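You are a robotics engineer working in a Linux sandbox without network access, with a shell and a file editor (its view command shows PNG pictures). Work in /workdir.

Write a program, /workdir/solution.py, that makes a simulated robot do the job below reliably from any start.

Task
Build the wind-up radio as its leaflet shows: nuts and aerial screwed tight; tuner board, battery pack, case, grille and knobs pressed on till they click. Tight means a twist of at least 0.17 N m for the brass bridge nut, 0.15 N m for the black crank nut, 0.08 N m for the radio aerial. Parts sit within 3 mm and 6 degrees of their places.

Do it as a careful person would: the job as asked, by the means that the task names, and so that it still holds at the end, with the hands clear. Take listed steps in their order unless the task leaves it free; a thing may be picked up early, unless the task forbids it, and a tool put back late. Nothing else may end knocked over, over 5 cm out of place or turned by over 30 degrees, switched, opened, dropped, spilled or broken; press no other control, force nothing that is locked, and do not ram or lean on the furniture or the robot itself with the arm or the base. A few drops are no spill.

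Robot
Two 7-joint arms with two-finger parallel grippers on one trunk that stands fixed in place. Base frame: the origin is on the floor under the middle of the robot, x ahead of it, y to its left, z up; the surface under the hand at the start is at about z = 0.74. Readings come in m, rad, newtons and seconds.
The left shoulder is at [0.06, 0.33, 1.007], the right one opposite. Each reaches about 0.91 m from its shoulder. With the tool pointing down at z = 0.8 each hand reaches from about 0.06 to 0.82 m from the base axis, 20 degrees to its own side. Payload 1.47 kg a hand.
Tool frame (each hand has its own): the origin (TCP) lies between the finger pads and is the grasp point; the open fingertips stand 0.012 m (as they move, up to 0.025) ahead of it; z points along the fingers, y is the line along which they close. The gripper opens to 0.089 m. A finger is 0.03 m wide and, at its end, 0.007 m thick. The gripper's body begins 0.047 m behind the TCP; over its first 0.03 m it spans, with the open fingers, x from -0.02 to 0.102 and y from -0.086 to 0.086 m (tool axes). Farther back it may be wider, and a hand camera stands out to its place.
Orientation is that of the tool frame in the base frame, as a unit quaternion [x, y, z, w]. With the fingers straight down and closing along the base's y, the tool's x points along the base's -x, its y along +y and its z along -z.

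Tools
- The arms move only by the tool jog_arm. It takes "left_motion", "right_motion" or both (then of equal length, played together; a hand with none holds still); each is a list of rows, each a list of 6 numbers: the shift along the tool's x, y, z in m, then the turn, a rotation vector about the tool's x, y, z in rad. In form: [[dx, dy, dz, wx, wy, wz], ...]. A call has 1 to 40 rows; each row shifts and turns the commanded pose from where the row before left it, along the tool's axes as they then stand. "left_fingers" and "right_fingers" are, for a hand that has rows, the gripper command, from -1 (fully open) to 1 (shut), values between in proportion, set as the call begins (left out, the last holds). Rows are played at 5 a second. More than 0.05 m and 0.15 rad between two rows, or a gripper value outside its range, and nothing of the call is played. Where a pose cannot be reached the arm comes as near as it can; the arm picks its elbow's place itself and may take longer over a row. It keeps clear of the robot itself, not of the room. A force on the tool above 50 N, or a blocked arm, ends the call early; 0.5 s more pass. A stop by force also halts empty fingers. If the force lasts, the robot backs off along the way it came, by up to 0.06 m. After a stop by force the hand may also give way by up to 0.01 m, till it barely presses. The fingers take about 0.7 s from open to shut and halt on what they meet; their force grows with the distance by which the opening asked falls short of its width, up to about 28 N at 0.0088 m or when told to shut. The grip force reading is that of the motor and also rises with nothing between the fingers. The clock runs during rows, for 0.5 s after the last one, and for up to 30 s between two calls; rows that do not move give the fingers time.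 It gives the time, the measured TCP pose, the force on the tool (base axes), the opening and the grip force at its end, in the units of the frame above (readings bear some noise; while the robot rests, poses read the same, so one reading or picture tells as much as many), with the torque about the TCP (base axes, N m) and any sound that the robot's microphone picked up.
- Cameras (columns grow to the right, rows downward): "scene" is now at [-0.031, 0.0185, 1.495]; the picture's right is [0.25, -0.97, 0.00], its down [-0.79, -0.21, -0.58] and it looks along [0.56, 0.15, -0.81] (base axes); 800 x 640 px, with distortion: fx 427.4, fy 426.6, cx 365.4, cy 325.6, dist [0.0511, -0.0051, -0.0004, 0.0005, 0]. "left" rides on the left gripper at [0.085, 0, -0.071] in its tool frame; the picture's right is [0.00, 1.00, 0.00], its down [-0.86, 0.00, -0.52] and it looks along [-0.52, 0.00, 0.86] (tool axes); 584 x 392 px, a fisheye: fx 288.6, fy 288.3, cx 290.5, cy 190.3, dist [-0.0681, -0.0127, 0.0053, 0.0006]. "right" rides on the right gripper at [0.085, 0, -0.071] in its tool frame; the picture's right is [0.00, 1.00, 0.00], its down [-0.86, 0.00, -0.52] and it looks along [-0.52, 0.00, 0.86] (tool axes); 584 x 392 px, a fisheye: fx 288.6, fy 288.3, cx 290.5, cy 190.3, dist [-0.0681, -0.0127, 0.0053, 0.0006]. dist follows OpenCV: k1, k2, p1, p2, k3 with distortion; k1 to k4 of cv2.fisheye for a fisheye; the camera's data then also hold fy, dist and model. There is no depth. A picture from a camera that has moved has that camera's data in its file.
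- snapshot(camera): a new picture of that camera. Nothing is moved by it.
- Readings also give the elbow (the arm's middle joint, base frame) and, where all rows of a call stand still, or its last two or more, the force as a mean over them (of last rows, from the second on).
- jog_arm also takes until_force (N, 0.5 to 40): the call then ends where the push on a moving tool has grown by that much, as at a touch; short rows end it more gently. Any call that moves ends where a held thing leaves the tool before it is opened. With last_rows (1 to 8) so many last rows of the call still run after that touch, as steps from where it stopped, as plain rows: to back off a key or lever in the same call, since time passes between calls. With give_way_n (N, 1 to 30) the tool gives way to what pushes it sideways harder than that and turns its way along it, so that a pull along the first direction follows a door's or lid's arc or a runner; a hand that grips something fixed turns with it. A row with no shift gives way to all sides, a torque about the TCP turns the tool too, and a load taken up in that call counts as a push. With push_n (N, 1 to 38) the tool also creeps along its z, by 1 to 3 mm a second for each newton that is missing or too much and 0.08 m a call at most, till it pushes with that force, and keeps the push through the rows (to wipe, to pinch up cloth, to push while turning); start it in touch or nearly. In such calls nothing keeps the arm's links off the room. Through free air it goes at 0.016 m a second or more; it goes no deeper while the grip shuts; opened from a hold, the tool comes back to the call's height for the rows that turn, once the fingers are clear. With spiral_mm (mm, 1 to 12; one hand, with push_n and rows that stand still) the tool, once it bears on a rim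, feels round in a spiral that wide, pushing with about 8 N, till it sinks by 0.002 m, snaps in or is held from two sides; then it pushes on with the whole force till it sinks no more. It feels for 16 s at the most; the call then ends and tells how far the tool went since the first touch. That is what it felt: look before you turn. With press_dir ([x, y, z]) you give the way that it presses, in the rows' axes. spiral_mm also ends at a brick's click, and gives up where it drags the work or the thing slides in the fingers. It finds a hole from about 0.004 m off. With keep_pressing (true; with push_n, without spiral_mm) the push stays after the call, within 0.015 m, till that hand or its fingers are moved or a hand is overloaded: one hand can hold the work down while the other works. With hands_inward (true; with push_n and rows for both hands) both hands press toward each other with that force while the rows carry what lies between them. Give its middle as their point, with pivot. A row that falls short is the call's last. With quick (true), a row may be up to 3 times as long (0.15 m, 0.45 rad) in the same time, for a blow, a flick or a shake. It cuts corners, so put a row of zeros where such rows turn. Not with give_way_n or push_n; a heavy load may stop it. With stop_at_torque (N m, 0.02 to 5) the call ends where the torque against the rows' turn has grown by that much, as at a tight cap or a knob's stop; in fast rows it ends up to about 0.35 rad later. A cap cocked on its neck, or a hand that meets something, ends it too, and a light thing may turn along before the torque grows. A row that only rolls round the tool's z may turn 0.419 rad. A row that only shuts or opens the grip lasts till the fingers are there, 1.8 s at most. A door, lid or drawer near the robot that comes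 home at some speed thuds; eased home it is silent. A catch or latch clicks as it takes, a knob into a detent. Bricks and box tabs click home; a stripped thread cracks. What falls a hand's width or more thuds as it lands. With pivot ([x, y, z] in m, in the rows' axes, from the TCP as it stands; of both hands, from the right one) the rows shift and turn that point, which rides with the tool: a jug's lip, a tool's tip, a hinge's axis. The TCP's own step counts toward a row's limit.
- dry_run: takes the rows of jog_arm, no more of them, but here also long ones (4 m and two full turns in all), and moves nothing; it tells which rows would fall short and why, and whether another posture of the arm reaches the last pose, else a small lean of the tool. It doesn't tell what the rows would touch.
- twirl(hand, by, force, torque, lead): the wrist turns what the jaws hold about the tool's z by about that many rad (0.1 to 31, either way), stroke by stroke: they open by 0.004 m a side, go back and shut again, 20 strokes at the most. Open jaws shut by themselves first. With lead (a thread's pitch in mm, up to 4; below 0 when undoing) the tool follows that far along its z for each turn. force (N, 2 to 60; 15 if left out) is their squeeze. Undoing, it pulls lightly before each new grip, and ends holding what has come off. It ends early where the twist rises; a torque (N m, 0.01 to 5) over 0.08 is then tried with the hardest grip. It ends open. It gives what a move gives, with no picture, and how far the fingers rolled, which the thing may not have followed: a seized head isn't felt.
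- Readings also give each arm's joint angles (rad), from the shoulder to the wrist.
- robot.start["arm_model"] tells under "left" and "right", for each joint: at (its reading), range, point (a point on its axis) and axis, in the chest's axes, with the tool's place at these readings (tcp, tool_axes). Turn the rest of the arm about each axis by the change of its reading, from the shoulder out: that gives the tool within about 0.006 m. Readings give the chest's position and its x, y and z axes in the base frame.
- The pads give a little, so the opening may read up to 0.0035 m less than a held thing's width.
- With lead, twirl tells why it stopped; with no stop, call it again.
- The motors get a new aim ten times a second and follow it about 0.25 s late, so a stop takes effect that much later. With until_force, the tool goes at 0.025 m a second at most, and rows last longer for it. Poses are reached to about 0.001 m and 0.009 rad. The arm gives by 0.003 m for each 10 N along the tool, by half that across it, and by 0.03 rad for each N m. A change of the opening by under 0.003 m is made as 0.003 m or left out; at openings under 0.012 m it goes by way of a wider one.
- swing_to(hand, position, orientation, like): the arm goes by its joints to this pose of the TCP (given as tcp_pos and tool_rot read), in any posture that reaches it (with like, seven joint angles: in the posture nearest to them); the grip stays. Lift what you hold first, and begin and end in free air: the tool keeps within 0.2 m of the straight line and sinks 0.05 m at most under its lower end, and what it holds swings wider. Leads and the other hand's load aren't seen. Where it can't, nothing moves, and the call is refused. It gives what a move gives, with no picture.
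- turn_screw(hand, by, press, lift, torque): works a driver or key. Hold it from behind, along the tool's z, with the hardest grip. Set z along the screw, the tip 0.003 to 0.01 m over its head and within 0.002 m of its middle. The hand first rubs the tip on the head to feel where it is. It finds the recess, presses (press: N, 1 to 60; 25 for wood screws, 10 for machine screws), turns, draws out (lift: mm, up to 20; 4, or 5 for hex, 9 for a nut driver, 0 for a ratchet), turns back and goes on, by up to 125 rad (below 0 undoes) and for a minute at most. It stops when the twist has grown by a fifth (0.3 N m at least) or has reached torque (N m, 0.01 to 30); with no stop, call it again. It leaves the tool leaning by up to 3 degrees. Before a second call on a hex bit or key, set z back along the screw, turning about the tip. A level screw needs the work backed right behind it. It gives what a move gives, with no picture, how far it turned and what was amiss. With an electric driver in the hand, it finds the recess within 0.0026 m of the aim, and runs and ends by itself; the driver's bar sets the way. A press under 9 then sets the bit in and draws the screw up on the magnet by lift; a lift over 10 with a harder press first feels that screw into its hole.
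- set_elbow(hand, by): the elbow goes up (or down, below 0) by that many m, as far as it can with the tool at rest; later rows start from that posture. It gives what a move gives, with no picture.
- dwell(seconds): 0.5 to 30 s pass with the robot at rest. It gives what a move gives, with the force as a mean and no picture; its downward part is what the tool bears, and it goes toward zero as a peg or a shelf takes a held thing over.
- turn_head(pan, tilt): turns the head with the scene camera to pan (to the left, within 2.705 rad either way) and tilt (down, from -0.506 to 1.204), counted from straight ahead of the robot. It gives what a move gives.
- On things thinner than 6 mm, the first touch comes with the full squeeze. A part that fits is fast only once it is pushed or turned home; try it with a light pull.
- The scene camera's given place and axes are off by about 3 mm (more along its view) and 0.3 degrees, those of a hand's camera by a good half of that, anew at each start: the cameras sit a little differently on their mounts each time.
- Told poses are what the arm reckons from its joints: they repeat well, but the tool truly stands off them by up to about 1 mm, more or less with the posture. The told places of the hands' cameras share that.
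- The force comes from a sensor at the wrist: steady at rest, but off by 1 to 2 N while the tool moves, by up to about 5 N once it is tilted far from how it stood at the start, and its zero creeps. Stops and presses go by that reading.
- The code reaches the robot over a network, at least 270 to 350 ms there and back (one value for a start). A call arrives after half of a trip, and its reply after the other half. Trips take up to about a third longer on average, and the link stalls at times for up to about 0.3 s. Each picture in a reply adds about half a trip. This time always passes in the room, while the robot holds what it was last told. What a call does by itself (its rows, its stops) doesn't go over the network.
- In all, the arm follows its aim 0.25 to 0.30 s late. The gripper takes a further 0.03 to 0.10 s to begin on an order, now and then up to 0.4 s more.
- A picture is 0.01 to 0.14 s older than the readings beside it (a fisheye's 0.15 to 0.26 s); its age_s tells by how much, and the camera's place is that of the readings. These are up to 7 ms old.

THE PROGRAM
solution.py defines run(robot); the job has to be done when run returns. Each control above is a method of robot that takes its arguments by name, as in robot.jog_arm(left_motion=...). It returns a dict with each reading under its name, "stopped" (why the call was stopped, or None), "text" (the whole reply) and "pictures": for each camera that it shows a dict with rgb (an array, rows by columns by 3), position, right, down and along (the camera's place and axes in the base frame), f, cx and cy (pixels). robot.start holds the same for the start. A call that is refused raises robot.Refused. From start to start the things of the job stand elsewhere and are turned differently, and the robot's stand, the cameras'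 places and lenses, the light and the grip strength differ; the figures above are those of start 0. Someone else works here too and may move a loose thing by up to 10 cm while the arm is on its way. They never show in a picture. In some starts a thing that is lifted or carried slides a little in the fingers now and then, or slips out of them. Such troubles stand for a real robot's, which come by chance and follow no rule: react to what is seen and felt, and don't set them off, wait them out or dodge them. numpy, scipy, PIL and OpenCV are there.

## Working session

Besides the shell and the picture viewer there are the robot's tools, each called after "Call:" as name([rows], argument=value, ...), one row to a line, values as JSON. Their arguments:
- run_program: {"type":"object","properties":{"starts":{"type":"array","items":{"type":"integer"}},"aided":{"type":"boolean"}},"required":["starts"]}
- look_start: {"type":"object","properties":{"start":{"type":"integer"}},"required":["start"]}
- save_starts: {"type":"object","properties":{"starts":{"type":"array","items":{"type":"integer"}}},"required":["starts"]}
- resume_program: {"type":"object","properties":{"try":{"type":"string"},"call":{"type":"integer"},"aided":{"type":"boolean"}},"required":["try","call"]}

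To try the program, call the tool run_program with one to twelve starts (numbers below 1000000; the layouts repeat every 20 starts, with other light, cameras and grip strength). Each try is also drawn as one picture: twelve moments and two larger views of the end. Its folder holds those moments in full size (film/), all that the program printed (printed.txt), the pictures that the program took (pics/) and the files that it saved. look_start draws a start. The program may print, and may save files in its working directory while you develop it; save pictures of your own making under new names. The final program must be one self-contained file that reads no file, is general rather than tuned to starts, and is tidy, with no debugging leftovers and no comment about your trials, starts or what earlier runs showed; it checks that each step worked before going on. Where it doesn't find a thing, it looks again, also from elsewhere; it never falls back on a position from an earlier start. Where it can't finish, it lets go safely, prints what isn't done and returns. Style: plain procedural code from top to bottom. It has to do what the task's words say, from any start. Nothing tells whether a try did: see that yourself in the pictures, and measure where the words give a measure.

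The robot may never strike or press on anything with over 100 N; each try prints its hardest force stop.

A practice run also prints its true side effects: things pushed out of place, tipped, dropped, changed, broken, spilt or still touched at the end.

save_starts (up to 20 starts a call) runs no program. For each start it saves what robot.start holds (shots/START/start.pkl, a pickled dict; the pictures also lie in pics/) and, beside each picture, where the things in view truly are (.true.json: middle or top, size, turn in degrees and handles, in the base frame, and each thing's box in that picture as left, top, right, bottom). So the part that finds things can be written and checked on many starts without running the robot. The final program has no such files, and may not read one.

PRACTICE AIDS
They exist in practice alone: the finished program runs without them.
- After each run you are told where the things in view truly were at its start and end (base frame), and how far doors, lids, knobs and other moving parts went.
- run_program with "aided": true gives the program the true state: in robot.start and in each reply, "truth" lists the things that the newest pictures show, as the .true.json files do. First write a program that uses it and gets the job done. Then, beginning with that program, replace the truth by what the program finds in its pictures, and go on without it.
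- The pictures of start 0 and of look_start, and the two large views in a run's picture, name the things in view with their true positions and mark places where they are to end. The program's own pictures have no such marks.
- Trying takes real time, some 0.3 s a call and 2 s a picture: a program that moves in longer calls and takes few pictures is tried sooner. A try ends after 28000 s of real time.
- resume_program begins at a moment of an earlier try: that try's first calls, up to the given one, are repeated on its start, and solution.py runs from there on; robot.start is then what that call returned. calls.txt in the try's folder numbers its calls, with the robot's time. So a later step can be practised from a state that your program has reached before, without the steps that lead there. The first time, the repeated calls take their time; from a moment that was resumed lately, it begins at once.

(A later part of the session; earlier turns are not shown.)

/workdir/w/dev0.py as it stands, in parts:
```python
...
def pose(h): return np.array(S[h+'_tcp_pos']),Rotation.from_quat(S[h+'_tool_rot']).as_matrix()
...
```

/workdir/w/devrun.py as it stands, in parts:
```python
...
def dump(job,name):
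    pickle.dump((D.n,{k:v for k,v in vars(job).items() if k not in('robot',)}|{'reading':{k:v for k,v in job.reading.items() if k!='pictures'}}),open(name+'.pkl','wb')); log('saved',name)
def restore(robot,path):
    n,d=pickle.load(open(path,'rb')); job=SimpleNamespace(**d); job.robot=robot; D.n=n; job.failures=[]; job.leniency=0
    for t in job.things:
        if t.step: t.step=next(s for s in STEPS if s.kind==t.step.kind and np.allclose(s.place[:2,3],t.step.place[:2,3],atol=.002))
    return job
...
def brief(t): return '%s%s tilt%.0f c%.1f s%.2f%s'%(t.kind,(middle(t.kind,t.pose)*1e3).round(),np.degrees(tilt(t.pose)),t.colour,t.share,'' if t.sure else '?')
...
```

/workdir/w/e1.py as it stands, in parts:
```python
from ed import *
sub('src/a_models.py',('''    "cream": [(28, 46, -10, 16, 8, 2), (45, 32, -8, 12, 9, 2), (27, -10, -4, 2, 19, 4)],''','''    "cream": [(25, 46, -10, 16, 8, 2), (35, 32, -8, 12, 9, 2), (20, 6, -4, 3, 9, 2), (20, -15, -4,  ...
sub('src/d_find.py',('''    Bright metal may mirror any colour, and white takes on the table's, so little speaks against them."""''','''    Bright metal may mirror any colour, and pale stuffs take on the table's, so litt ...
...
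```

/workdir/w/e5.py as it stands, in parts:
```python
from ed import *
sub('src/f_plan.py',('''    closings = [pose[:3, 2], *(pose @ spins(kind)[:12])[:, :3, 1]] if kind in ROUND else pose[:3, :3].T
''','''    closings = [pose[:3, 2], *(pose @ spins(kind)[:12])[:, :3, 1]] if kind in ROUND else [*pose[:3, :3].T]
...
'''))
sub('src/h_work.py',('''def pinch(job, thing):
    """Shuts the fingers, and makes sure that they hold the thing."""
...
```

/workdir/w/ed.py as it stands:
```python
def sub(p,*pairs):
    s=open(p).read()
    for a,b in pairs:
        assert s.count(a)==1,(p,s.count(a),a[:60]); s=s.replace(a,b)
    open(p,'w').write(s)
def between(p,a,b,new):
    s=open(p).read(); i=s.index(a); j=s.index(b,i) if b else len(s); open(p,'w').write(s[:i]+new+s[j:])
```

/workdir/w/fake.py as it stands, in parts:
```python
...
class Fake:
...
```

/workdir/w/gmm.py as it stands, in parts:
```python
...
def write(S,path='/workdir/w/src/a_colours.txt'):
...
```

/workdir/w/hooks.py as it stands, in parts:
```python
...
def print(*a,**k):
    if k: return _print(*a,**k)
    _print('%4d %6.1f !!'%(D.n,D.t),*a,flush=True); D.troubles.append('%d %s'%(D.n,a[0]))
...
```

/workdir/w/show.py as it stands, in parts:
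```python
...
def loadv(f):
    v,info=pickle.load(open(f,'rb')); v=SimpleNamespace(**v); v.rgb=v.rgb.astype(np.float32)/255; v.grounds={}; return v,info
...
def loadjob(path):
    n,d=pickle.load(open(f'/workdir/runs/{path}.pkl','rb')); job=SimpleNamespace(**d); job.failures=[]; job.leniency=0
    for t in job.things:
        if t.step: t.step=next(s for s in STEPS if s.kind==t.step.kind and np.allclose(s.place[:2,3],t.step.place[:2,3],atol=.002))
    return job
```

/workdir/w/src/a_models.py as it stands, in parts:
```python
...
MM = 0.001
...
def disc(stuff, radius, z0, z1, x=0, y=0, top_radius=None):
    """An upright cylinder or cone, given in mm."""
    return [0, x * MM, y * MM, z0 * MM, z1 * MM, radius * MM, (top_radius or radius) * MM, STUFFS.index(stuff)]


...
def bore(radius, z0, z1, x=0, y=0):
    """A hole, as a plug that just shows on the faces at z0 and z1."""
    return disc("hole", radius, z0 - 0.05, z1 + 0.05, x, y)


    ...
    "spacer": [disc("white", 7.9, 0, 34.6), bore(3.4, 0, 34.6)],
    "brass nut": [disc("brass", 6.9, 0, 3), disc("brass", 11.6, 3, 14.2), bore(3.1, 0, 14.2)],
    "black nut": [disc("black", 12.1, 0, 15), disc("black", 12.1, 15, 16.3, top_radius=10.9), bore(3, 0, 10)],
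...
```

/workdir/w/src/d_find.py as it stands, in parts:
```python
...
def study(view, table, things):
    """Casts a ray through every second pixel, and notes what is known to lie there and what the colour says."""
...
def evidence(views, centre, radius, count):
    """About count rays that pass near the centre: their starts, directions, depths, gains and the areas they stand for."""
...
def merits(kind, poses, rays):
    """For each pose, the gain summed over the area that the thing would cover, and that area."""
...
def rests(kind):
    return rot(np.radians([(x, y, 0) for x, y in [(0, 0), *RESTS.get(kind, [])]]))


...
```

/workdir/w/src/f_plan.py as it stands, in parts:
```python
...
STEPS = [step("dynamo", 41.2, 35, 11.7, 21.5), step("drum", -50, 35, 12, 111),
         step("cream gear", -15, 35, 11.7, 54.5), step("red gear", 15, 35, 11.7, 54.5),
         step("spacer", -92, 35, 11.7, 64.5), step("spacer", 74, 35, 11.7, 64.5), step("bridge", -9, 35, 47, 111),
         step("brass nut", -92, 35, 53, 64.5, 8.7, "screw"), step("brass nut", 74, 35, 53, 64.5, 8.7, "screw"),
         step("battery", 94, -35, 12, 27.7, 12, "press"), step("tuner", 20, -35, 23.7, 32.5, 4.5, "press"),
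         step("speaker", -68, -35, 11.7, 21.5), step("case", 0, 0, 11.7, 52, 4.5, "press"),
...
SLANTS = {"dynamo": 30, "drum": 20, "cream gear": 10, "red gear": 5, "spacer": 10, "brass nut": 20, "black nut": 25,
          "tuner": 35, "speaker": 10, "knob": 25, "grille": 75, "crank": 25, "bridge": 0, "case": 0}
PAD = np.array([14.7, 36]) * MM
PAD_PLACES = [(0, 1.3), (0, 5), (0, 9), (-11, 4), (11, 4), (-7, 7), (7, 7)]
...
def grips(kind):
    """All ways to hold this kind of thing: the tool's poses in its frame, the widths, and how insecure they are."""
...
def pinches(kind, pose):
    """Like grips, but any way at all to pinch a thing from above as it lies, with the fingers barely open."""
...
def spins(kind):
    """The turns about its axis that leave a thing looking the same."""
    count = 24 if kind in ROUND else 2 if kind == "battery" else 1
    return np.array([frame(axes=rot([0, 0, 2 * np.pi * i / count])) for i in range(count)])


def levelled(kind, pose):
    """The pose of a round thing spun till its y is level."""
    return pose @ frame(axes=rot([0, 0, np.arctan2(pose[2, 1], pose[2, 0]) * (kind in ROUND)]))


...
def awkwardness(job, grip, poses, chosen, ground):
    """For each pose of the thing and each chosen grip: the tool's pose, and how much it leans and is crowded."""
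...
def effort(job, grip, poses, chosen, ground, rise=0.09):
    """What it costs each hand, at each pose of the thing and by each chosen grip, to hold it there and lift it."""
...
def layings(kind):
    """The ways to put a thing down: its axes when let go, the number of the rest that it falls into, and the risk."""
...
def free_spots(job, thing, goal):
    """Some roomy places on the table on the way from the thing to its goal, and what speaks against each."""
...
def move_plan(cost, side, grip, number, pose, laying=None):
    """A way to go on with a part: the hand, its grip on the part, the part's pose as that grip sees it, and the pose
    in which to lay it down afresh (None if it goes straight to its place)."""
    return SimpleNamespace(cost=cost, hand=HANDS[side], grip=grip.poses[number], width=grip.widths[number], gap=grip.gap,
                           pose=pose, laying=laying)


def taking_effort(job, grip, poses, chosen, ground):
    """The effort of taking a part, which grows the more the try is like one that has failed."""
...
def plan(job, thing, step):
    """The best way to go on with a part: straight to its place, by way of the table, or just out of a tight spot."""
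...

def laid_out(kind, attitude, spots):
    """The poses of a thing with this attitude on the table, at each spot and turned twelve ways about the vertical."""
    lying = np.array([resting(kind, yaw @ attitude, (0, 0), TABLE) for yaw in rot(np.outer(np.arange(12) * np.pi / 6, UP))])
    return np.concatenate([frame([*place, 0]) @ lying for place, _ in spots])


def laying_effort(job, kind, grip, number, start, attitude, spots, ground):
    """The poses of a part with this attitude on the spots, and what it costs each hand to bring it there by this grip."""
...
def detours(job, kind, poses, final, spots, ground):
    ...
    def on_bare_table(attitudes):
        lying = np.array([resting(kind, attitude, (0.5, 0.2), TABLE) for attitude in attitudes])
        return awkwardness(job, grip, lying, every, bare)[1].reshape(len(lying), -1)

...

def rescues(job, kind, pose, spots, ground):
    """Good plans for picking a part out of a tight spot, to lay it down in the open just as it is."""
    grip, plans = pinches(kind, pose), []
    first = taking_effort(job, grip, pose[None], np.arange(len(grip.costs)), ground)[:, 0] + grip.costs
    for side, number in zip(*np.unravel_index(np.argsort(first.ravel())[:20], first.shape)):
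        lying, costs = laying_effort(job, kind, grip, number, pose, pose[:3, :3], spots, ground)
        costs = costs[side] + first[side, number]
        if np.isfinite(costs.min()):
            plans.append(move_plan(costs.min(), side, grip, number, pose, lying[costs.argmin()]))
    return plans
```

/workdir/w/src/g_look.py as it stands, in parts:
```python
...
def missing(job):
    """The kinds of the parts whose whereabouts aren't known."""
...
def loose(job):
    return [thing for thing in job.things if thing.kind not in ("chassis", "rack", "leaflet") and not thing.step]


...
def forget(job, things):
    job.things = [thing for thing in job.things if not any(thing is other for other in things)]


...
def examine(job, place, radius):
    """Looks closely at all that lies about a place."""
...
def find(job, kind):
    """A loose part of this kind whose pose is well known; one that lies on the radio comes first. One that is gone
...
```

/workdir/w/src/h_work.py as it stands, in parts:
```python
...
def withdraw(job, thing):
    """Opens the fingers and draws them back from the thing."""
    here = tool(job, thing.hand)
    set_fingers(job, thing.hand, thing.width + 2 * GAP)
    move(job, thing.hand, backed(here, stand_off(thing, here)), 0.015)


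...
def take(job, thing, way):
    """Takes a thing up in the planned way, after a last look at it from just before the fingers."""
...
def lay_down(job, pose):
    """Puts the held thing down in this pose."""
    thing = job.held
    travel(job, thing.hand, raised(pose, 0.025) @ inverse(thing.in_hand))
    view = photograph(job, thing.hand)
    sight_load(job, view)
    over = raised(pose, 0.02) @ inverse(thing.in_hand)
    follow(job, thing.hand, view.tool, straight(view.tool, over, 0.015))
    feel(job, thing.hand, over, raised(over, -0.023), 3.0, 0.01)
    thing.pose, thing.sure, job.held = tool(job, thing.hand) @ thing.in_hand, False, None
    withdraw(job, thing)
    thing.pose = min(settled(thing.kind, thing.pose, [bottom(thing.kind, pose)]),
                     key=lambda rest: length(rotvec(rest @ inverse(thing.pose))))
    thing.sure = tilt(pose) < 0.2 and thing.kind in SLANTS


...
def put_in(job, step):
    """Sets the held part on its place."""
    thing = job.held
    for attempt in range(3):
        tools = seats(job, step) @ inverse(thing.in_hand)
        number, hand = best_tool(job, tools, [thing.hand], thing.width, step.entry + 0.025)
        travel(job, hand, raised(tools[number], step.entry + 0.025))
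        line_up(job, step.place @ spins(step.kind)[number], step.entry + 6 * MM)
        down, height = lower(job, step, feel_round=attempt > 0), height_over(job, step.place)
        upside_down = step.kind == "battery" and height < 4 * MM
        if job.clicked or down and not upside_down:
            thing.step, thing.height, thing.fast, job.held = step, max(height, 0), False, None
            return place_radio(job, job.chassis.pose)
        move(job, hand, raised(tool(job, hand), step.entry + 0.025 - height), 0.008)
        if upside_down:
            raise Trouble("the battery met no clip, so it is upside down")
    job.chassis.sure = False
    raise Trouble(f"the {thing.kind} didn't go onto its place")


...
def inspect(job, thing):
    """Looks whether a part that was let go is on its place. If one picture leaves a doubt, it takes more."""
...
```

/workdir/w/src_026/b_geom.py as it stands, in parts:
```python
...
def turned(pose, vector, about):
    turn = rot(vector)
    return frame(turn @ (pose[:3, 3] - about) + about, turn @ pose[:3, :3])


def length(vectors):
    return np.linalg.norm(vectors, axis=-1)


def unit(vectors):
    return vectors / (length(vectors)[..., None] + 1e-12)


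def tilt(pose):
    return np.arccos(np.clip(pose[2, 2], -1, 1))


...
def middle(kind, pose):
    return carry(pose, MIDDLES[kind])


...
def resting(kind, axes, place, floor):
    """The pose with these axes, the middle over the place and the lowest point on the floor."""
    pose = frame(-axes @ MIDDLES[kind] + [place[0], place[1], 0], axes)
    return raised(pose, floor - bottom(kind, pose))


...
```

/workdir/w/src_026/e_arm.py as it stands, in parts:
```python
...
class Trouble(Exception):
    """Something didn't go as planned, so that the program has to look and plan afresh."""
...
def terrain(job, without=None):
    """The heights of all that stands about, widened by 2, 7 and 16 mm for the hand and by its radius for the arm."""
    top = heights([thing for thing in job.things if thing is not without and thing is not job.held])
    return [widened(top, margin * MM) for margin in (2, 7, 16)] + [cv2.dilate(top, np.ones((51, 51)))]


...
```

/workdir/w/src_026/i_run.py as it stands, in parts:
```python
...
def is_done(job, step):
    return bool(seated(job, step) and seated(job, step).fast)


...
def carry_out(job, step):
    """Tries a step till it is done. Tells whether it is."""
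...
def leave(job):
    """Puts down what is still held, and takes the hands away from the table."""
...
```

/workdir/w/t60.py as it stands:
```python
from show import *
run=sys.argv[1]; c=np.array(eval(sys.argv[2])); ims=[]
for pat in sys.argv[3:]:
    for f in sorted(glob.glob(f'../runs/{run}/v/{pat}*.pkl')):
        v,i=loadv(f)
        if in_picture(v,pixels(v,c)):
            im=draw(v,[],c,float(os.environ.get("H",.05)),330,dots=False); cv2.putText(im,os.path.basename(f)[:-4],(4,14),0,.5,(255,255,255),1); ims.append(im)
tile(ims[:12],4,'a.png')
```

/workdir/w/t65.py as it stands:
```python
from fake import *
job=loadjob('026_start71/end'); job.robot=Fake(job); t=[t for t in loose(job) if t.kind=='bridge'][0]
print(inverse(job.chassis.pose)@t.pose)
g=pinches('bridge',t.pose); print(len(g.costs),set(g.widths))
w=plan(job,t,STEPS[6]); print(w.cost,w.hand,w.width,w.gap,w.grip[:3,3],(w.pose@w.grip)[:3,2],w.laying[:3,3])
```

```bash
cd /workdir/w; grep -v ' \. ' ../runs/027_start71/log.txt | grep -v " load \|refit" | cut -c1-190 | head -24; cat t65.py >/dev/null; python3 - <<'E'
import sys; sys.path.insert(0,'/workdir/w')
from show import *
g=grips('bridge'); print(len(g.costs)); import collections
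print(collections.Counter(round(np.degrees(np.arctan2(P[2,0],-P[2,2]))) for P in g.poses))
print(layings('bridge')[1:][1:])
E
```

```text
 449    0.0 saved s6
 449    0.0 ==== 6 bridge
 449    0.0 examine [0.47 0.09 0.77] 0.14588534705822415
 459  622.8 recognised bridge[474.  88. 770.] tilt131 c1.5 s0.56?; missing []
 459  622.8 plan bridge[474.  88. 770.] tilt131 c1.5 s0.56 right cost 4.4 RESCUE w21 th154 tip[21. -5.  7.] pick -24 put -24 tilt131 [0.57 0.22] 2s
 477  659.0 examine [0.57 0.22 0.75] 0.14588534705822415
 492  681.8 recognised bridge[571. 221. 753.] tilt90 c0.9 s0.69?; missing []
 492  681.8 plan bridge[571. 221. 753.] tilt90 c0.9 s0.69 left cost 0.8 RESCUE w6 th-103 tip[-2. -8.  3.] pick 0 put 0 tilt90 [0.57 0.22] 3s
 511  716.2 examine [0.57 0.22 0.75] 0.14588534705822415
 520  734.1 POSTURE left [ 0.77 -0.05 -0.76  2.23  0.25  0.83  1.95] [ 0.61 -0.04 -0.6   2.23  0.26  0.84  1.94]
 522  735.5 recognised bridge[572. 220. 753.] tilt90 c1.3 s0.71?; missing []
 522  735.5 plan bridge[572. 220. 753.] tilt90 c1.3 s0.71 left cost 0.8 RESCUE w6 th90 tip[-2. -8.  3.] pick 0 put 0 tilt90 [0.57 0.22] 3s
 540  768.6 examine [0.57 0.22 0.75] 0.14588534705822415
 554  787.4 recognised bridge[572. 220. 753.] tilt90 c1.0 s0.69?; missing []
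 554  787.4 plan bridge[572. 220. 753.] tilt90 c1.0 s0.69 left cost 0.8 RESCUE w6 th90 tip[-2. -8.  3.] pick 0 put 0 tilt90 [0.57 0.22] 3s
 573  821.5 !! bridge: the bridge still lies badly
 573  821.5 examine [0.57 0.22 0.75] 0.14588534705822415
 584  838.9 recognised bridge[571. 220. 753.] tilt90 c1.3 s0.69?; missing []
 584  838.9 plan bridge[571. 220. 753.] tilt90 c1.3 s0.69 left cost 0.8 RESCUE w6 th-90 tip[-2. -8.  3.] pick 0 put 0 tilt90 [0.57 0.22] 2s
 603  872.4 examine [0.57 0.22 0.75] 0.14588534705822415
 614  892.0 recognised bridge[571. 220. 753.] tilt90 c1.1 s0.66?; missing []
 614  892.0 plan bridge[571. 220. 753.] tilt90 c1.1 s0.66 left cost 0.8 RESCUE w6 th-90 tip[-2. -8.  3.] pick 0 put 0 tilt90 [0.57 0.22] 3s
 632  925.0 examine [0.57 0.22 0.75] 0.14588534705822415
 643  944.2 recognised bridge[572. 220. 753.] tilt90 c1.4 s0.72?; missing []
360
Counter({0: 28, 180: 28, 10: 24, 20: 24, 30: 24, 150: 24, 160: 24, 170: 24, -170: 24, -160: 24, -150: 24, -30: 24, -20: 24, -10: 24, -140: 4, -40: 4, 40: 4, 140: 4})
(array([0, 0, 1, 1, 1, 1, 1, 1, 1, 1, 1, 1, 1, 1, 1, 1, 1, 1, 1, 1]), array([0.  , 0.  , 2.78, 2.78, 2.22, 2.22, 1.82, 1.82, 1.58, 1.58, 1.5 , 1.5 , 1.58, 1.58, 1.82, 1.82, 2.22, 2.22, 2.78, 2.78]))
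```

```bash
cd /workdir/w; cat > e6.py <<'E'
from ed import *
sub('src/f_plan.py',('''    """Good plans for picking a part out of a tight spot, to lay it down in the open just as it is."""
    grip, plans = pinches(kind, pose), []
''','''    """Good plans for picking a part out of a tight spot, to lay it down in the open just as it is. The bridge is
    leant toward its face, so that it doesn't stay on its edge."""
    grip, plans = pinches(kind, pose), []
    toward = unit(np.cross(pose[:3, 2], UP)) * np.copysign(min(np.arccos(min(abs(pose[2, 2]), 1)), 0.42), pose[2, 2])
    attitude = rot(toward * (kind == "bridge")) @ pose[:3, :3]
'''),('''number, pose, pose[:3, :3], spots, ground)
        costs = costs[side] + first''','''number, pose, attitude, spots, ground)
        costs = costs[side] + first'''))
E
python3 e6.py; cat > t67.py <<'E'
from fake import *
job=loadjob('027_start71/end'); job.robot=Fake(job); t=[t for t in loose(job) if t.kind=='bridge'][0]
w=plan(job,t,STEPS[6]); print(w.cost,w.hand,w.width,w.gap,w.grip[:3,3],(w.pose@w.grip)[:3,2],w.laying[:3,3],np.degrees(tilt(w.laying)),(w.laying@w.grip)[:3,2])
job=loadjob('026_start71/end'); job.robot=Fake(job); t=[t for t in loose(job) if t.kind=='bridge'][0]
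w=plan(job,t,STEPS[6]); print(w.cost,w.hand,w.width,w.gap,w.grip[:3,3],(w.pose@w.grip)[:3,2],w.laying[:3,3],np.degrees(tilt(w.laying)),(w.laying@w.grip)[:3,2])
for k,st in enumerate(STEPS):
    if k in(5,8,14,12): continue
    job=loadjob(f'026_start74/s{k}'); job.robot=Fake(job); t=[t for t in loose(job) if t.kind==st.kind][0]; p=free_spots(job,t,job.chassis.pose)[0][0]; out=[]
    for R in rests(st.kind):
        t.pose=resting(st.kind,rot([0,0,.7])@R,p,TABLE)
        try: w=plan(job,t,st); out.append('%.0f:%s%.0f'%(np.degrees(tilt(t.pose)),'RESCUE'*(w.gap<GAP),w.cost))
        except Trouble: out.append('%.0f:NONE'%np.degrees(tilt(t.pose)))
    print(st.kind,*out,flush=True)
E
python3 t67.py
```

```text
2.1337169850186446 left 0.006 0.0025 [-0.    0.02  0.  ] [ 0. -0. -1.] [0.57 0.22 0.75] 114.06422745282207 [ 0.01 -0.41 -0.91]Traceback (most recent call last):
  File "/workdir/w/t67.py", line 5, in <module>
    w=plan(job,t,STEPS[6]); print(w.cost,w.hand,w.width,w.gap,w.grip[:3,3],(w.pose@w.grip)[:3,2],w.laying[:3,3],np.degrees(tilt(w.laying)),(w.laying@w.grip)[:3,2])
  File "/workdir/w/src/f_plan.py", line 209, in plan
    raise Trouble(f"no way was found to take the {kind}")
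lib.Trouble: no way was found to take the bridge
```

```bash
cd /workdir/w; cat > e7.py <<'E'
from ed import *
s=open('src/f_plan.py').read(); i=s.index('def rescues')
open('src/f_plan.py','w').write(s[:i]+'''def rescues(job, kind, pose, spots, ground):
    """Good plans for picking a part out of a tight spot, to lay it down in the open just as it is. A bridge that
    stands on its edge is let go aslant, so that it comes to lie flat."""
    grip, plans, attitude = pinches(kind, pose), [], pose[:3, :3]
    if kind == "bridge" and abs(pose[2, 2]) < 0.1:
        attitude = rot(job.random.choice([-0.42, 0.42]) * pose[:3, 0]) @ attitude
    first = taking_effort(job, grip, pose[None], np.arange(len(grip.costs)), ground)[:, 0] + grip.costs
    for side, number in zip(*np.unravel_index(np.argsort(first.ravel())[:20], first.shape)):
        lying, costs = laying_effort(job, kind, grip, number, pose, attitude, spots, ground)
        costs = costs[side] + first[side, number]
        if np.isfinite(costs.min()):
            plans.append(move_plan(costs.min(), side, grip, number, pose, lying[costs.argmin()]))
    return plans
''')
E
python3 e7.py; python3 t67.py
```

```text
2.133716985016242 left 0.006 0.0025 [-0.    0.02  0.  ] [ 0. -0. -1.] [0.57 0.22 0.75] 114.06422745279795 [ 0.01 -0.41 -0.91]
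4.400679847287767 left 0.021 0.0025 [ 0.02  0.01 -0.01] [-0.18  0.1  -0.98] [0.57 0.22 0.76] 130.7673207118116 [-0.18  0.1  -0.98]
dynamo 0:1 90:11 128:23 180:25
drum 0:2 105:12
cream gear 0:1 46:2 125:14 180:26
red gear 0:1 64:4 180:17
spacer 0:2 90:15
bridge 0:2 90:RESCUE3
brass nut 0:1 90:12 180:RESCUE1
battery 0:0 90:5 90:5 180:15
tuner 0:1 109:12 101:12 90:5 90:RESCUE1 90:RESCUE1
speaker 0:1 74:4 180:15
knob 0:1 90:22 180:25
grille 0:2 180:RESCUE1
crank 0:2 90:23 90:16 160:26
aerial 0:1 93:7
black nut 0:1 90:14 180:18
```

```bash
cd /workdir/w; cat > t68.py <<'E'
from fake import *
kind=sys.argv[1]; k=[s.kind for s in STEPS].index(kind)
job=loadjob(f'026_start74/s{k}'); ground=terrain(job); grip=grips(kind); every=np.arange(len(grip.costs)); bare_=[np.full_like(ground[0],TABLE)]*4
th=np.degrees(np.arctan2(grip.poses[:,2,0],-grip.poses[:,2,2])).round()
def ok(att): return awkwardness(job,grip,resting(kind,att,(.5,.2),TABLE)[None],every,bare_)[1]
stands,axes,outc,risks=layings(kind)
T=[ok(s) for s in stands]
for s,t in zip(stands,T): print('stand',round(np.degrees(np.arccos(s[2,2]))),sorted(set(th[np.isfinite(t)].astype(int).tolist())))
for a,o in zip(axes,outc):
    l=ok(a); print('lay',round(np.degrees(np.arccos(a[2,2]))),o,sorted(set(th[np.isfinite(l)].astype(int).tolist()))[:14],'| from last:',sorted(set(th[np.isfinite(l+T[-1])].astype(int).tolist()))) if o in(0,2) else 0
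E
python3 t68.py "brass nut"; python3 t68.py grille | grep -v "from last: \[\]"; python3 t68.py grille | grep "lay 7[05]"
```

```text
stand 0 [-40, -30, -20, -10, 0, 10, 20, 30, 40, 50, 60]
stand 0 [-40, -30, -20, -10, 0, 10, 20, 30, 40, 50, 60]
stand 90 [-130, -120, -110, -100, -90, -80, -70, -60, -50, -40, -30, 50, 60, 70, 80, 90, 100, 110, 120, 130, 140, 150]
stand 90 [-130, -120, -110, -100, -90, -80, -70, -60, -50, -40, -30, 50, 60, 70, 80, 90, 100, 110, 120, 130, 140, 150]
stand 180 [-170, -160, -150, -140, 140, 150, 160, 170, 180]
stand 180 [-170, -160, -150, -140, 140, 150, 160, 170, 180]
lay 20 0 [-60, -50, -40, -30, -20, -10, 0, 10, 20, 30, 40, 50, 60, 70] | from last: []
lay 15 0 [-50, -40, -30, -20, -10, 0, 10, 20, 30, 40, 50, 60, 70] | from last: []
lay 10 0 [-50, -40, -30, -20, -10, 0, 10, 20, 30, 40, 50, 60, 70] | from last: []
lay 5 0 [-40, -30, -20, -10, 0, 10, 20, 30, 40, 50, 60] | from last: []
lay 0 0 [-40, -30, -20, -10, 0, 10, 20, 30, 40, 50, 60] | from last: []
lay 5 0 [-40, -30, -20, -10, 0, 10, 20, 30, 40, 50, 60] | from last: []
lay 10 0 [-50, -40, -30, -20, -10, 0, 10, 20, 30, 40, 50, 60, 70] | from last: []
lay 15 0 [-50, -40, -30, -20, -10, 0, 10, 20, 30, 40, 50, 60, 70] | from last: []
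lay 20 0 [-60, -50, -40, -30, -20, -10, 0, 10, 20, 30, 40, 50, 60, 70] | from last: []
lay 70 2 [-110, -100, -90, -80, -70, -60, -50, -40, -30, -20, -10, 30, 40, 50] | from last: []
lay 75 2 [-110, -100, -90, -80, -70, -60, -50, -40, -30, -20, 40, 50, 60, 70] | from last: []
lay 80 2 [-120, -110, -100, -90, -80, -70, -60, -50, -40, -30, -20, 40, 50, 60] | from last: []
lay 85 2 [-120, -110, -100, -90, -80, -70, -60, -50, -40, -30, 50, 60, 70, 80] | from last: []
lay 90 2 [-130, -120, -110, -100, -90, -80, -70, -60, -50, -40, -30, 50, 60, 70] | from last: []
lay 95 2 [-130, -120, -110, -100, -90, -80, -70, -60, -50, -40, 60, 70, 80, 90] | from last: []
lay 100 2 [-140, -130, -120, -110, -100, -90, -80, -70, -60, -50, -40, 60, 70, 80] | from last: []
lay 105 2 [-140, -130, -120, -110, -100, -90, -80, -70, -60, -50, 70, 80, 90, 100] | from last: []
lay 110 2 [-150, -140, -130, -120, -110, -100, -90, -80, -70, -60, -50, 70, 80, 90] | from last: []
stand 0 [-40, -30, -20, -10, 0, 10, 20, 30, 40, 50, 60]
stand 0 [-40, -30, -20, -10, 0, 10, 20, 30, 40, 50, 60]
stand 180 [-170, -160, -150, -140, -130, -120, 140, 150, 160, 170, 180]
stand 180 [-170, -160, -150, -140, -130, -120, 140, 150, 160, 170, 180]
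lay 180 2 [-170, -160, -150, -140, -130, -120, 140, 150, 160, 170, 180] | from last: [-170, -160, -150, -140, -130, -120, 140, 150, 160, 170, 180]
lay 75 0 [-120, -110, -100, -90, -80, -70, -60, -50, -40, -30, -20, 30, 40, 50] | from last: []
lay 70 0 [-120, -110, -100, -90, -80, -70, -60, -50, -40, -30, -20, -10, 20, 30] | from last: []
lay 70 0 [-120, -110, -100, -90, -80, -70, -60, -50, -40, -30, -20, -10, 20, 30] | from last: []
lay 75 0 [-120, -110, -100, -90, -80, -70, -60, -50, -40, -30, -20, 30, 40, 50] | from last: []
```

```bash
cd /workdir/w; cat > t69.py <<'E'
from fake import *
for kind in ("brass nut","grille","tuner"):
    k=[s.kind for s in STEPS].index(kind)
    job=loadjob(f'026_start74/s{k}'); ground=terrain(job); grip=grips(kind); every=np.arange(len(grip.costs)); bare_=[np.full_like(ground[0],TABLE)]*4
    th=np.degrees(np.arctan2(grip.poses[:,2,0],-grip.poses[:,2,2])).round()
    def ok(att,d=0): return awkwardness(job,grip,resting(kind,att,(.5,.2),TABLE+d)[None],every,bare_)[1]
    stands,axes,outc,risks=layings(kind); T=ok(stands[-1]); print(kind,np.isfinite(T).sum())
    for d in (2,4,6,10,15):
        print(d,[(round(np.degrees(np.arccos(a[2,2]))),int(np.isfinite(ok(a,d*MM)+T).sum())) for a,o in zip(axes,outc) if abs(a[2,2])<.9 and np.isfinite(ok(a,d*MM)+T).any()][:8])
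E
python3 t69.py; grep -n "def resting" -A6 src/b_geom.py
```

```text
brass nut 38
2 []
4 [(110, 2), (110, 2)]
6 [(105, 2), (110, 2), (105, 2), (110, 2)]
10 [(95, 1), (100, 2), (105, 3), (110, 5), (95, 1), (100, 2), (105, 3), (110, 5)]
15 [(80, 1), (85, 1), (90, 2), (95, 2), (100, 4), (105, 4), (110, 7), (80, 1)]
grille 76
2 []
4 [(75, 1), (75, 1), (75, 1), (75, 1)]
6 [(75, 1), (75, 1), (75, 1), (75, 1)]
10 [(75, 1), (75, 1), (75, 1), (75, 1)]
15 [(75, 1), (70, 1), (70, 1), (75, 1), (75, 1), (70, 1), (70, 1), (75, 1)]
tuner 0
2 []
4 []
6 []
10 []
15 []
136:def resting(kind, axes, place, floor):
137-    """The pose with these axes, the middle over the place and the lowest point on the floor."""
138-    pose = frame(-axes @ MIDDLES[kind] + [place[0], place[1], 0], axes)
139-    return raised(pose, floor - bottom(kind, pose))
140-
141-
142-CAMERA = frame([0.0851, 0, -0.0712], rot([0, -0.5434, 0]) @ rot([0, 0, np.pi / 2]))
```

```bash
cd /workdir/w; cat > e8.py <<'E'
from ed import *
sub('src/f_plan.py',('''"grille": 75, "crank": 25, "bridge": 0, "case": 0}
''','''"grille": 70, "crank": 25, "bridge": 0, "case": 0}
# How far, in mm, the flat parts fall when they are turned over: lower down, the hand would meet the table.
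FALLS = {"brass nut": 6, "grille": 15}
'''),('''def laid_out(kind, attitude, spots):''','''def release(kind, attitude, place):
    """The pose in which a thing with this attitude is let go at a place on the table."""
    return resting(kind, attitude, place, TABLE + FALLS.get(kind, 0) * MM * (0.2 < abs(attitude[2, 2]) < 0.4))


def laid_out(kind, attitude, spots):'''),
('''resting(kind, yaw @ attitude, (0, 0), TABLE) for''','''release(kind, yaw @ attitude, (0, 0)) for'''),
('''resting(kind, attitude, (0.5, 0.2), TABLE) for''','''release(kind, attitude, (0.5, 0.2)) for'''))
E
python3 e8.py; sed -i 's/if k in(5,8,14,12): continue/if k not in(7,15): continue/' t67.py; python3 t67.py | tail -2
cat > exp.py <<'E'
PATIENCE=500
def experiment(robot):
    job=restore(robot,'/workdir/runs/027_start71/end.pkl'); job.reading.update(robot.start); job.busy='right' if job.reading['right_tcp_pos'][2]<1.3 else 'left'
    [t for t in loose(job) if t.kind=='bridge'][0].sure=False
    for step in STEPS[6:7]:
        if not carry_out(job,step): break
    dump(job,'end'); say('undone',[s.kind for s in STEPS if not is_done(job,s)][:2],'troubles',D.troubles[:12])
    # turn a brass nut over, then use it
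    for want in (105,170,170):
        t=find(job,'brass nut') if want==105 else min([x for x in loose(job) if x.kind=='brass nut'],key=lambda x:x.sure)
        if not t.sure: examine(job,middle(t.kind,t.pose),.05); t=max([x for x in loose(job) if x.kind=='brass nut'],key=lambda x:tilt(x.pose))
        say(brief(t))
        if tilt(t.pose)>3: break
        g=terrain(job,t); grip=grips(t.kind); poses=levelled(t.kind,t.pose)@spins(t.kind)[:12]; every=np.arange(len(grip.costs)); spots=free_spots(job,t,job.chassis.pose)
        att=rot([0,np.radians(70 if want==105 else 150),0]); bare_=[np.full_like(g[0],TABLE)]*4
        c=awkwardness(job,grip,release(t.kind,att,(.5,.2))[None],every,bare_)[1]+grip.costs; ch=np.flatnonzero(np.isfinite(c)); first=effort(job,grip,poses,ch,g)+c[ch]
        side,sp,n=np.unravel_index(first.argmin(),first.shape); lying,costs=laying_effort(job,t.kind,grip,ch[n],poses[sp],att,spots,g)
        w=move_plan(0,side,grip,ch[n],poses[sp],lying[costs[side].argmin()]); take(job,t,w); lay_down(job,w.laying)
    for x in loose(job): x.sure=True
    forget(job,[x for x in loose(job) if x.kind=='brass nut' and x is not t]); missing.__globals__['missing']=lambda job,m=missing:(lambda l:(l.remove('brass nut'),l)[1])(m(job))
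    globals()['screw']=lambda job,t,f:(withdraw(job,t),setattr(t,'fast',True))
    carry_out(job,STEPS[7]); leave(job); say('undone',[s.kind for s in STEPS if not is_done(job,s)][:2],'troubles',D.troubles[:12])
E
awk '$2>658 && $2<668' ../runs/027_start71/calls.txt | tr '\n' ';'
```

```text
brass nut 0:1 90:12 180:18
grille 0:2 180:15
359 659.0 s jog_arm;360 660.5 s jog_arm;361 662.3 s jog_arm;362 665.6 s swing_to;
```

```bash
cd /workdir/w; cat > exp.py <<'E'
PATIENCE=500
def flip(job,kind,wants):
    t=find(job,kind)
    for want in wants:
        g=terrain(job,t); grip=grips(kind); poses=levelled(kind,t.pose)@spins(kind)[:12]; every=np.arange(len(grip.costs)); spots=free_spots(job,t,job.chassis.pose); bare_=[np.full_like(g[0],TABLE)]*4; best=None
        for att in (rot([0,np.radians(want),0]),rot([0,-np.radians(want),0])):
            c=awkwardness(job,grip,release(kind,att,(.5,.2))[None],every,bare_)[1]+grip.costs; ch=np.flatnonzero(np.isfinite(c)); first=effort(job,grip,poses,ch,g)+c[ch]
            for idx in np.argsort(first.ravel())[:8]:
                side,sp,n=np.unravel_index(idx,first.shape); lying,costs=laying_effort(job,kind,grip,ch[n],poses[sp],att,spots,g); tot=costs[side].min()+first[side,sp,n]
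                if best is None or tot<best.cost: best=move_plan(tot,side,grip,ch[n],poses[sp],lying[costs[side].argmin()])
        say('flip',want,best.cost)
        if not np.isfinite(best.cost): return
        take(job,t,best); lay_down(job,best.laying); p=middle(kind,t.pose); examine(job,p,.05); t=min([x for x in loose(job) if x.kind==kind],key=lambda x:length(middle(kind,x.pose)-p)); say(brief(t))
def experiment(robot):
    job=restore(robot,'/workdir/runs/027_start71/end.pkl'); job.reading.update(robot.start); job.busy='right' if job.reading['right_tcp_pos'][2]<1.3 else 'left'
    [t for t in loose(job) if t.kind=='bridge'][0].sure=False
    carry_out(job,STEPS[6]); say('undone',[s.kind for s in STEPS if not is_done(job,s)][:2],'troubles',D.troubles[:12])
    job.failures=[]; flip(job,'brass nut',(70,150))
    globals()['screw']=lambda job,t,f:(withdraw(job,t),inspect(job,t),setattr(t,'fast',True))
    carry_out(job,STEPS[7]); carry_out(job,STEPS[8]); leave(job); say('undone',[s.kind for s in STEPS if not is_done(job,s)][:2],'troubles',D.troubles[:12])
E
```

```text
(no output)
```

Call:
resume_program(try="027_start71", call=359)

```text
start 71: the program ran to its end; ended at 965 s after 189 calls; force stops 0; side effects: none; picture: runs/028_start71/film.png
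truly, at the start (base frame, m): radio chassis middle [0.49, 0.067, 0.796], turned 151.0 degrees; spring drum middle [0.309, -0.269, 0.78], turned -104.0 degrees; cream gear middle [0.394, -0.231, 0.757], turned -88.0 degrees; red gear middle [0.305, -0.089, 0.757], turned -65.0 degrees; small dynamo middle [0.643, -0.196, 0.754], turned -90.0 degrees; white spacer middle [0.65, -0.252, 0.757], turned -30.0 degrees; white spacer middle [0.51, -0.414, 0.757], turned -51.0 degrees; blue gear bridge middle [0.459, -0.201, 0.769], turned -91.0 degrees; small loudspeaker middle [0.631, -0.427, 0.764], turned -59.0 degrees; yellow crank middle [0.283, -0.172, 0.755], turned 98.0 degrees; brass bridge nut middle [0.301, -0.341, 0.747], turned 12.0 degrees; brass bridge nut middle [0.373, -0.239, 0.747], turned -109.0 degrees; tuner board middle [0.247, 0.024, 0.749], turned -3.0 degrees; green battery pack middle [0.301, 0.289, 0.747], turned -19.0 degrees; teal radio case middle [0.54, 0.475, 0.779], turned -111.0 degrees; speaker grille middle [0.379, 0.515, 0.747], turned -1.0 degrees
truly, at the end (base frame, m): radio chassis middle [0.49, 0.067, 0.796], turned 151.0 degrees; spring drum middle [0.516, 0.012, 0.792], turned -115.0 degrees; cream gear middle [0.485, 0.029, 0.769], turned 45.0 degrees; red gear middle [0.459, 0.044, 0.769], turned -16.0 degrees; small dynamo middle [0.437, 0.056, 0.768], turned -143.0 degrees; white spacer middle [0.553, -0.008, 0.769], turned -7.0 degrees; white spacer middle [0.408, 0.073, 0.769], turned -22.0 degrees; blue gear bridge middle [0.481, 0.031, 0.79], turned 150.0 degrees; small loudspeaker middle [0.631, -0.427, 0.764], turned -59.0 degrees; yellow crank middle [0.283, -0.172, 0.755], turned 98.0 degrees; brass bridge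 nut middle [0.408, 0.072, 0.8], turned -20.0 degrees; brass bridge nut middle [0.553, -0.009, 0.806], turned 153.0 degrees; tuner board middle [0.247, 0.024, 0.749], turned -3.0 degrees; green battery pack middle [0.301, 0.289, 0.747], turned -19.0 degrees; teal radio case middle [0.54, 0.475, 0.779], turned -111.0 degrees; speaker grille middle [0.379, 0.515, 0.747], turned -1.0 degrees
undone ['brass nut', 'brass nut'] troubles []
flip 70 4.105485408328862
brass nut[338. -35. 752.] tilt90 c1.9 s0.52
flip 150 5.037270929363112
brass nut[339. -28. 747.] tilt0 c0.6 s0.56
undone ['battery', 'tuner'] troubles []
```

```bash
cd /workdir/w; grep -v ' \. ' ../runs/028_start71/log.txt | grep -v " load \| radio " | cut -c1-170 | sed -n '/flip 70/,$p' | head -40; ls ../runs/028_start71/v | grep look | tr '\n' ' '; H=.022 python3 t60.py 028_start71 "[.339,-.028,.747]" "05[4-9]?_look" "05[4-9]?_pick" "06*_pick"
```

```text
1468  765.5 ## flip 70 4.105485408328862
1475  778.6 refit brass nut[ 301. -341.  747.] tilt0 c1.4 s0.82 [ 0.9  1.3 -0.1]
1487  797.3 examine [ 0.34 -0.03  0.76] 0.05
1504  820.1 recognised brass nut[338. -35. 752.] tilt90 c1.9 s0.52?; missing []
1504  820.1 ## brass nut[338. -35. 752.] tilt90 c1.9 s0.52
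1504  820.1 ## flip 150 5.037270929363112
1513  837.6 refit brass nut[337. -37. 752.] tilt90 c1.6 s0.41 [-0.8 -2.1  0.1]
1525  856.9 examine [ 0.34 -0.03  0.75] 0.05
1544  884.6 recognised brass nut[339. -28. 747.] tilt0 c0.6 s0.56?; missing []
1544  884.6 ## brass nut[339. -28. 747.] tilt0 c0.6 s0.56
1544  884.6 saved s7
1544  884.6 ==== 7 brass nut
1544  884.6 plan brass nut[ 373. -238.  747.] tilt0 c1.1 s0.64 left cost 0.9  w24 th0 tip[0. 0. 2.] pick 0 1s
1553  904.2 refit brass nut[ 373. -238.  747.] tilt0 c2.0 s0.39 [0.7 0.3 0. ]
1562  919.0 height 15.2
1563  920.6 height 5.9
1563  920.6 height 5.9
1567  924.5 refit brass nut[552.  -9. 806.] tilt0 c1.8 s0.79 [ 0.1 -0.1 -0.4]
1567  924.5 ==== end brass nut True 40s
1567  924.5 saved s8
1567  924.5 ==== 8 brass nut
1567  924.5 plan brass nut[339. -28. 747.] tilt0 c0.6 s0.56 left cost 0.9  w24 th0 tip[0. 0. 2.] pick 0 2s
1570  933.2 POSTURE left [ 0.91 -0.02 -0.    2.16 -0.    1.    1.8 ] [ 0.74 -0.02  0.17  2.15  0.    1.01  1.8 ]
1574  937.0 refit brass nut[339. -26. 747.] tilt0 c1.6 s0.42 [ 0.7  1.8 -0.1]
1586  953.6 height 16.1
1587  955.6 height -2.3
1587  955.6 height -2.3
1591  959.5 refit brass nut[407.  72. 797.] tilt0 c1.4 s0.46 [ 0.   0.  -2.9]
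1591  959.5 ==== end brass nut True 35s
1593  965.2 ## undone ['battery', 'tuner'] troubles []
1593  965.2 cpu 27 rss 243
1416_look0.pkl 1416_look1.pkl 1416_look2.pkl 1448_look0.pkl 1448_look1.pkl 1448_look2.pkl 1504_look0.pkl 1504_look1.pkl 1504_look2.pkl 1544_look0.pkl 1544_look1.pkl 1544_look2.pkl Traceback (most recent call last):
  File "/workdir/w/t60.py", line 8, in <module>
    tile(ims[:12],4,'a.png')
    ~~~~^^^^^^^^^^^^^^^^^^^^
  File "/workdir/w/show.py", line 18, in tile
    H=max(i.shape[0] for i in ims); W=max(i.shape[1] for i in ims); rows=-(-len(ims)//cols); S=np.zeros((rows*H,cols*W,3),np.uint8)
ValueError: max() iterable argument is empty
```

View /workdir/w/a.png

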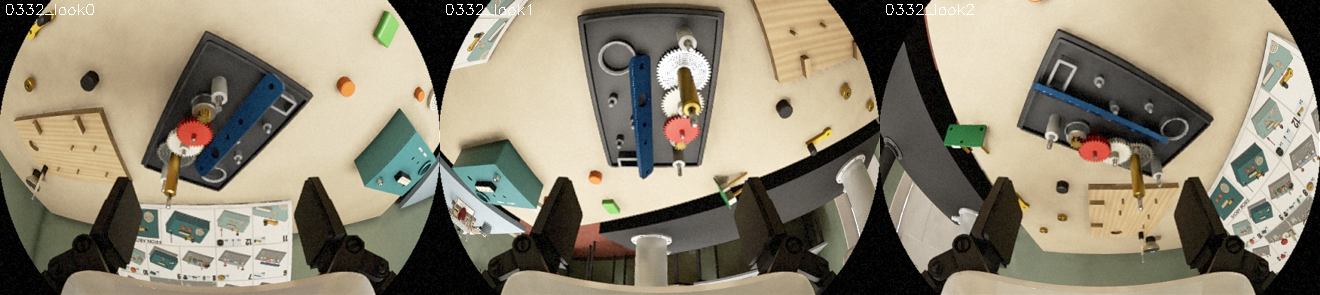

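```bash
cd /workdir/w; H=.022 python3 t60.py 028_start71 "[.339,-.028,.747]" "1544_look" "1574_pick"; cp a.png b.png; H=.022 python3 t60.py 028_start71 "[.373,-.238,.747]" "1553_pick"; python3 - <<'E'
from PIL import Image
a=Image.open('/workdir/w/b.png'); b=Image.open('/workdir/w/a.png').crop((0,0,330,330)); c=Image.new('RGB',(1650,330)); c.paste(a,(0,0)); c.paste(b,(1320,0)); c.save('/workdir/w/a.png')
E
cat > t70.py <<'E'
from show import *
job=loadjob('028_start71/s7'); t=min([t for t in loose(job) if t.kind=='brass nut'],key=lambda t:t.pose[0,3]); others=[x for x in job.things if x is not t]
views=[loadv(f)[0] for f in sorted(glob.glob('../runs/028_start71/v/1544_look*.pkl'))]
for v in views: study(v,job.table,others)
c=middle('brass nut',t.pose); rays=evidence(views,c,RADII['brass nut']+5*MM,4000)
for R in rests('brass nut')[[0,2]]:
    P,s=fit(SHAPES['brass nut'],resting('brass nut',R,c,TABLE),views,FLAT,reaches=(6,4,3,2,2)); g,a=merits('brass nut',P[None],rays); print(np.degrees(tilt(P)),middle('brass nut',P)*1e3,s,g/a,(g+5*a*(s-.35))*1e6)
E
python3 t70.py
```

```text
2.4148365394514667e-06 [338.63 -28.16 746.59] 0.5571159 [0.6] [444.81]
179.999995563662 [338.61 -27.85 747.56] 0.55026954 [0.62] [431.86]
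```

View /workdir/w/a.png

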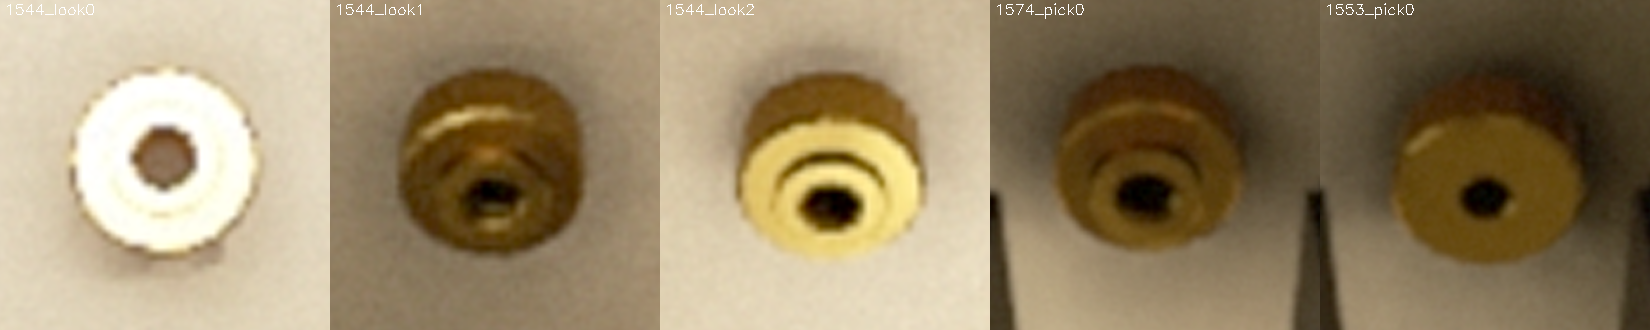

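```bash
cd /workdir/w; grep -h -A4 "radio" ../runs/02[46]_*/log.txt >/dev/null; for f in ../runs/02[146]_*/log.txt; do awk '/==== [0-9]+ /{k=$5" "$6} /height/{h=$4} /refit brass nut/ && h!=""{if(k=="brass nut")printf "%s ",h; h=""}' $f; done | tr ' ' '\n' | sort -n | uniq -c | awk '{printf "%s:%s ",$2,$1}'; echo
for r in 3.6 4.2 4.6; do sed "s/^job=loadjob/SHAPES['brass nut']=np.array([disc('brass',6.9,0,3),disc('brass',11.6,3,14.2),bore($r,0,3),bore(3.1,4,14.2)],np.float32)\njob=loadjob/" t70.py > t70b.py; python3 t70b.py; done; sed -n '/^def edges/,/^def /p' src/b_geom.py
```

```text
-0.1:2 0.1:3 0.2:4 0.3:2 0.4:3 0.5:2 0.6:2 0.7:5 0.8:1 0.9:1 1.1:3 1.2:2 1.5:1 2.4:1 5.1:1 5.2:1 5.6:2 5.8:2 5.9:8 6.0:7 6.1:6 6.2:7 6.3:12 6.4:6 6.5:2 6.6:3 6.7:1 6.9:1 7.1:1 7.3:1 8.0:1 8.1:2 
2.4148365394514667e-06 [338.63 -28.16 746.59] 0.5571159 [0.6] [444.81]
179.99999480669769 [338.58 -27.8  747.59] 0.57112867 [0.6] [456.13]
2.4148365394514667e-06 [338.63 -28.16 746.59] 0.5571159 [0.6] [444.81]
179.9999965849054 [338.64 -27.9  747.64] 0.5926554 [0.58] [479.68]
2.4148365394514667e-06 [338.63 -28.16 746.59] 0.5571159 [0.6] [444.81]
179.99999608751764 [338.64 -27.87 747.62] 0.5600364 [0.54] [424.73]
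def edges(solids, step, eye=None):
    """Points along the solids' edges and the edges' directions; with an eye also the outlines of round sides."""
    points, directions = [], []

    def line(start, end):
        count = int(np.clip(length(np.subtract(end, start)) / step, 1, 40))
        points.append(start + (np.arange(count)[:, None] + 0.5) / count * np.subtract(end, start))
        directions.append(np.tile(unit(np.subtract(end, start)), (count, 1)))

    for boxy, x, y, z0, z1, a, b, _ in solids.astype(float):
        if boxy:
            corners = [(x - a, y - b), (x + a, y - b), (x + a, y + b), (x - a, y + b)]
            for here, there in zip(corners, corners[1:] + corners[:1]):
                line((*here, z0), (*there, z0))
                line((*here, z1), (*there, z1))
                line((*here, z0), (*here, z1))
            continue
        for radius, z in ((a, z0), (b, z1)):
            angle = np.linspace(0, 2 * np.pi, int(np.clip(2 * np.pi * radius / step, 8, 60)), endpoint=False)
            cos, sin, zero = np.cos(angle), np.sin(angle), 0 * angle
            points.append(np.stack([x + radius * cos, y + radius * sin, z + zero], 1))
            directions.append(np.stack([-sin, cos, zero], 1))
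        if eye is not None:
            ratio = (a + (b - a) * (eye[2] - z0) / (z1 - z0)) / np.hypot(eye[0] - x, eye[1] - y)
            for side in (-1, 1) if abs(ratio) < 1 else ():
                angle = np.arctan2(eye[1] - y, eye[0] - x) + side * np.arccos(ratio)
                cos, sin = 1.002 * np.cos(angle), 1.002 * np.sin(angle)
                line((x + a * cos, y + a * sin, z0), (x + b * cos, y + b * sin, z1))
    return np.concatenate(points), np.concatenate(directions)


HULLS = {kind: edges(solids, 4 * MM)[0] for kind, solids in SHAPES.items()}
MIDDLES = {kind: (hull.min(0) + hull.max(0)) / 2 for kind, hull in HULLS.items()}
RADII = {kind: length(hull - MIDDLES[kind]).max() for kind, hull in HULLS.items()}
ROUND = {kind for kind, solids in SHAPES.items() if not solids[:, :3].any()}


def middle(kind, pose):
```

```bash
cd /workdir/w; cat > e9.py <<'E'
from ed import *
sub('src/a_models.py',('''disc("brass", 11.6, 3, 14.2), bore(3.1, 0, 14.2)]''','''disc("brass", 11.6, 3, 14.2), bore(4.2, 0, 3), bore(3.1, 4, 14.2)]'''))
sub('src/h_work.py',('''thing.sure = tilt(pose) < 0.2 and thing.kind in SLANTS''','''thing.sure = abs(pose[2, 2]) > 0.98 and thing.kind in SLANTS'''),
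('''        upside_down = step.kind == "battery" and height < 4 * MM
''','''        upside_down = height < {"battery": 4 * MM, "brass nut": 2 * MM}.get(step.kind, -1)
'''),
('''            raise Trouble("the battery met no clip, so it is upside down")
''','''            over = turned(np.eye(4), [np.pi, 0, 0], MIDDLES[step.kind])
            thing.pose, thing.in_hand, thing.gripped = thing.pose @ over, thing.in_hand @ over, thing.gripped @ over
            raise Trouble(f"the {step.kind} met nothing that takes it, so it is upside down")
'''))
E
python3 e9.py; awk '$2>884 && $2<892' ../runs/028_start71/calls.txt | tr '\n' ';'; cat > exp.py <<'E'
PATIENCE=400
def experiment(robot):
    job=restore(robot,'/workdir/runs/028_start71/s8.pkl'); job.reading.update(robot.start)
    globals()['screw']=lambda job,t,f:(withdraw(job,t),inspect(job,t),setattr(t,'fast',True))
    carry_out(job,STEPS[8]); leave(job); say('undone',[s.kind for s in STEPS if not is_done(job,s)][:2],'troubles',D.troubles[:12])
E
awk '$2>922 && $2<928' ../runs/028_start71/calls.txt | tr '\n' ';'
```

```text
498 884.6 s dwell;499 885.0 s snapshot;500 889.1 s jog_arm;501 890.9 s jog_arm;520 923.2 s jog_arm;521 924.5 s dwell;522 924.9 s snapshot;
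```

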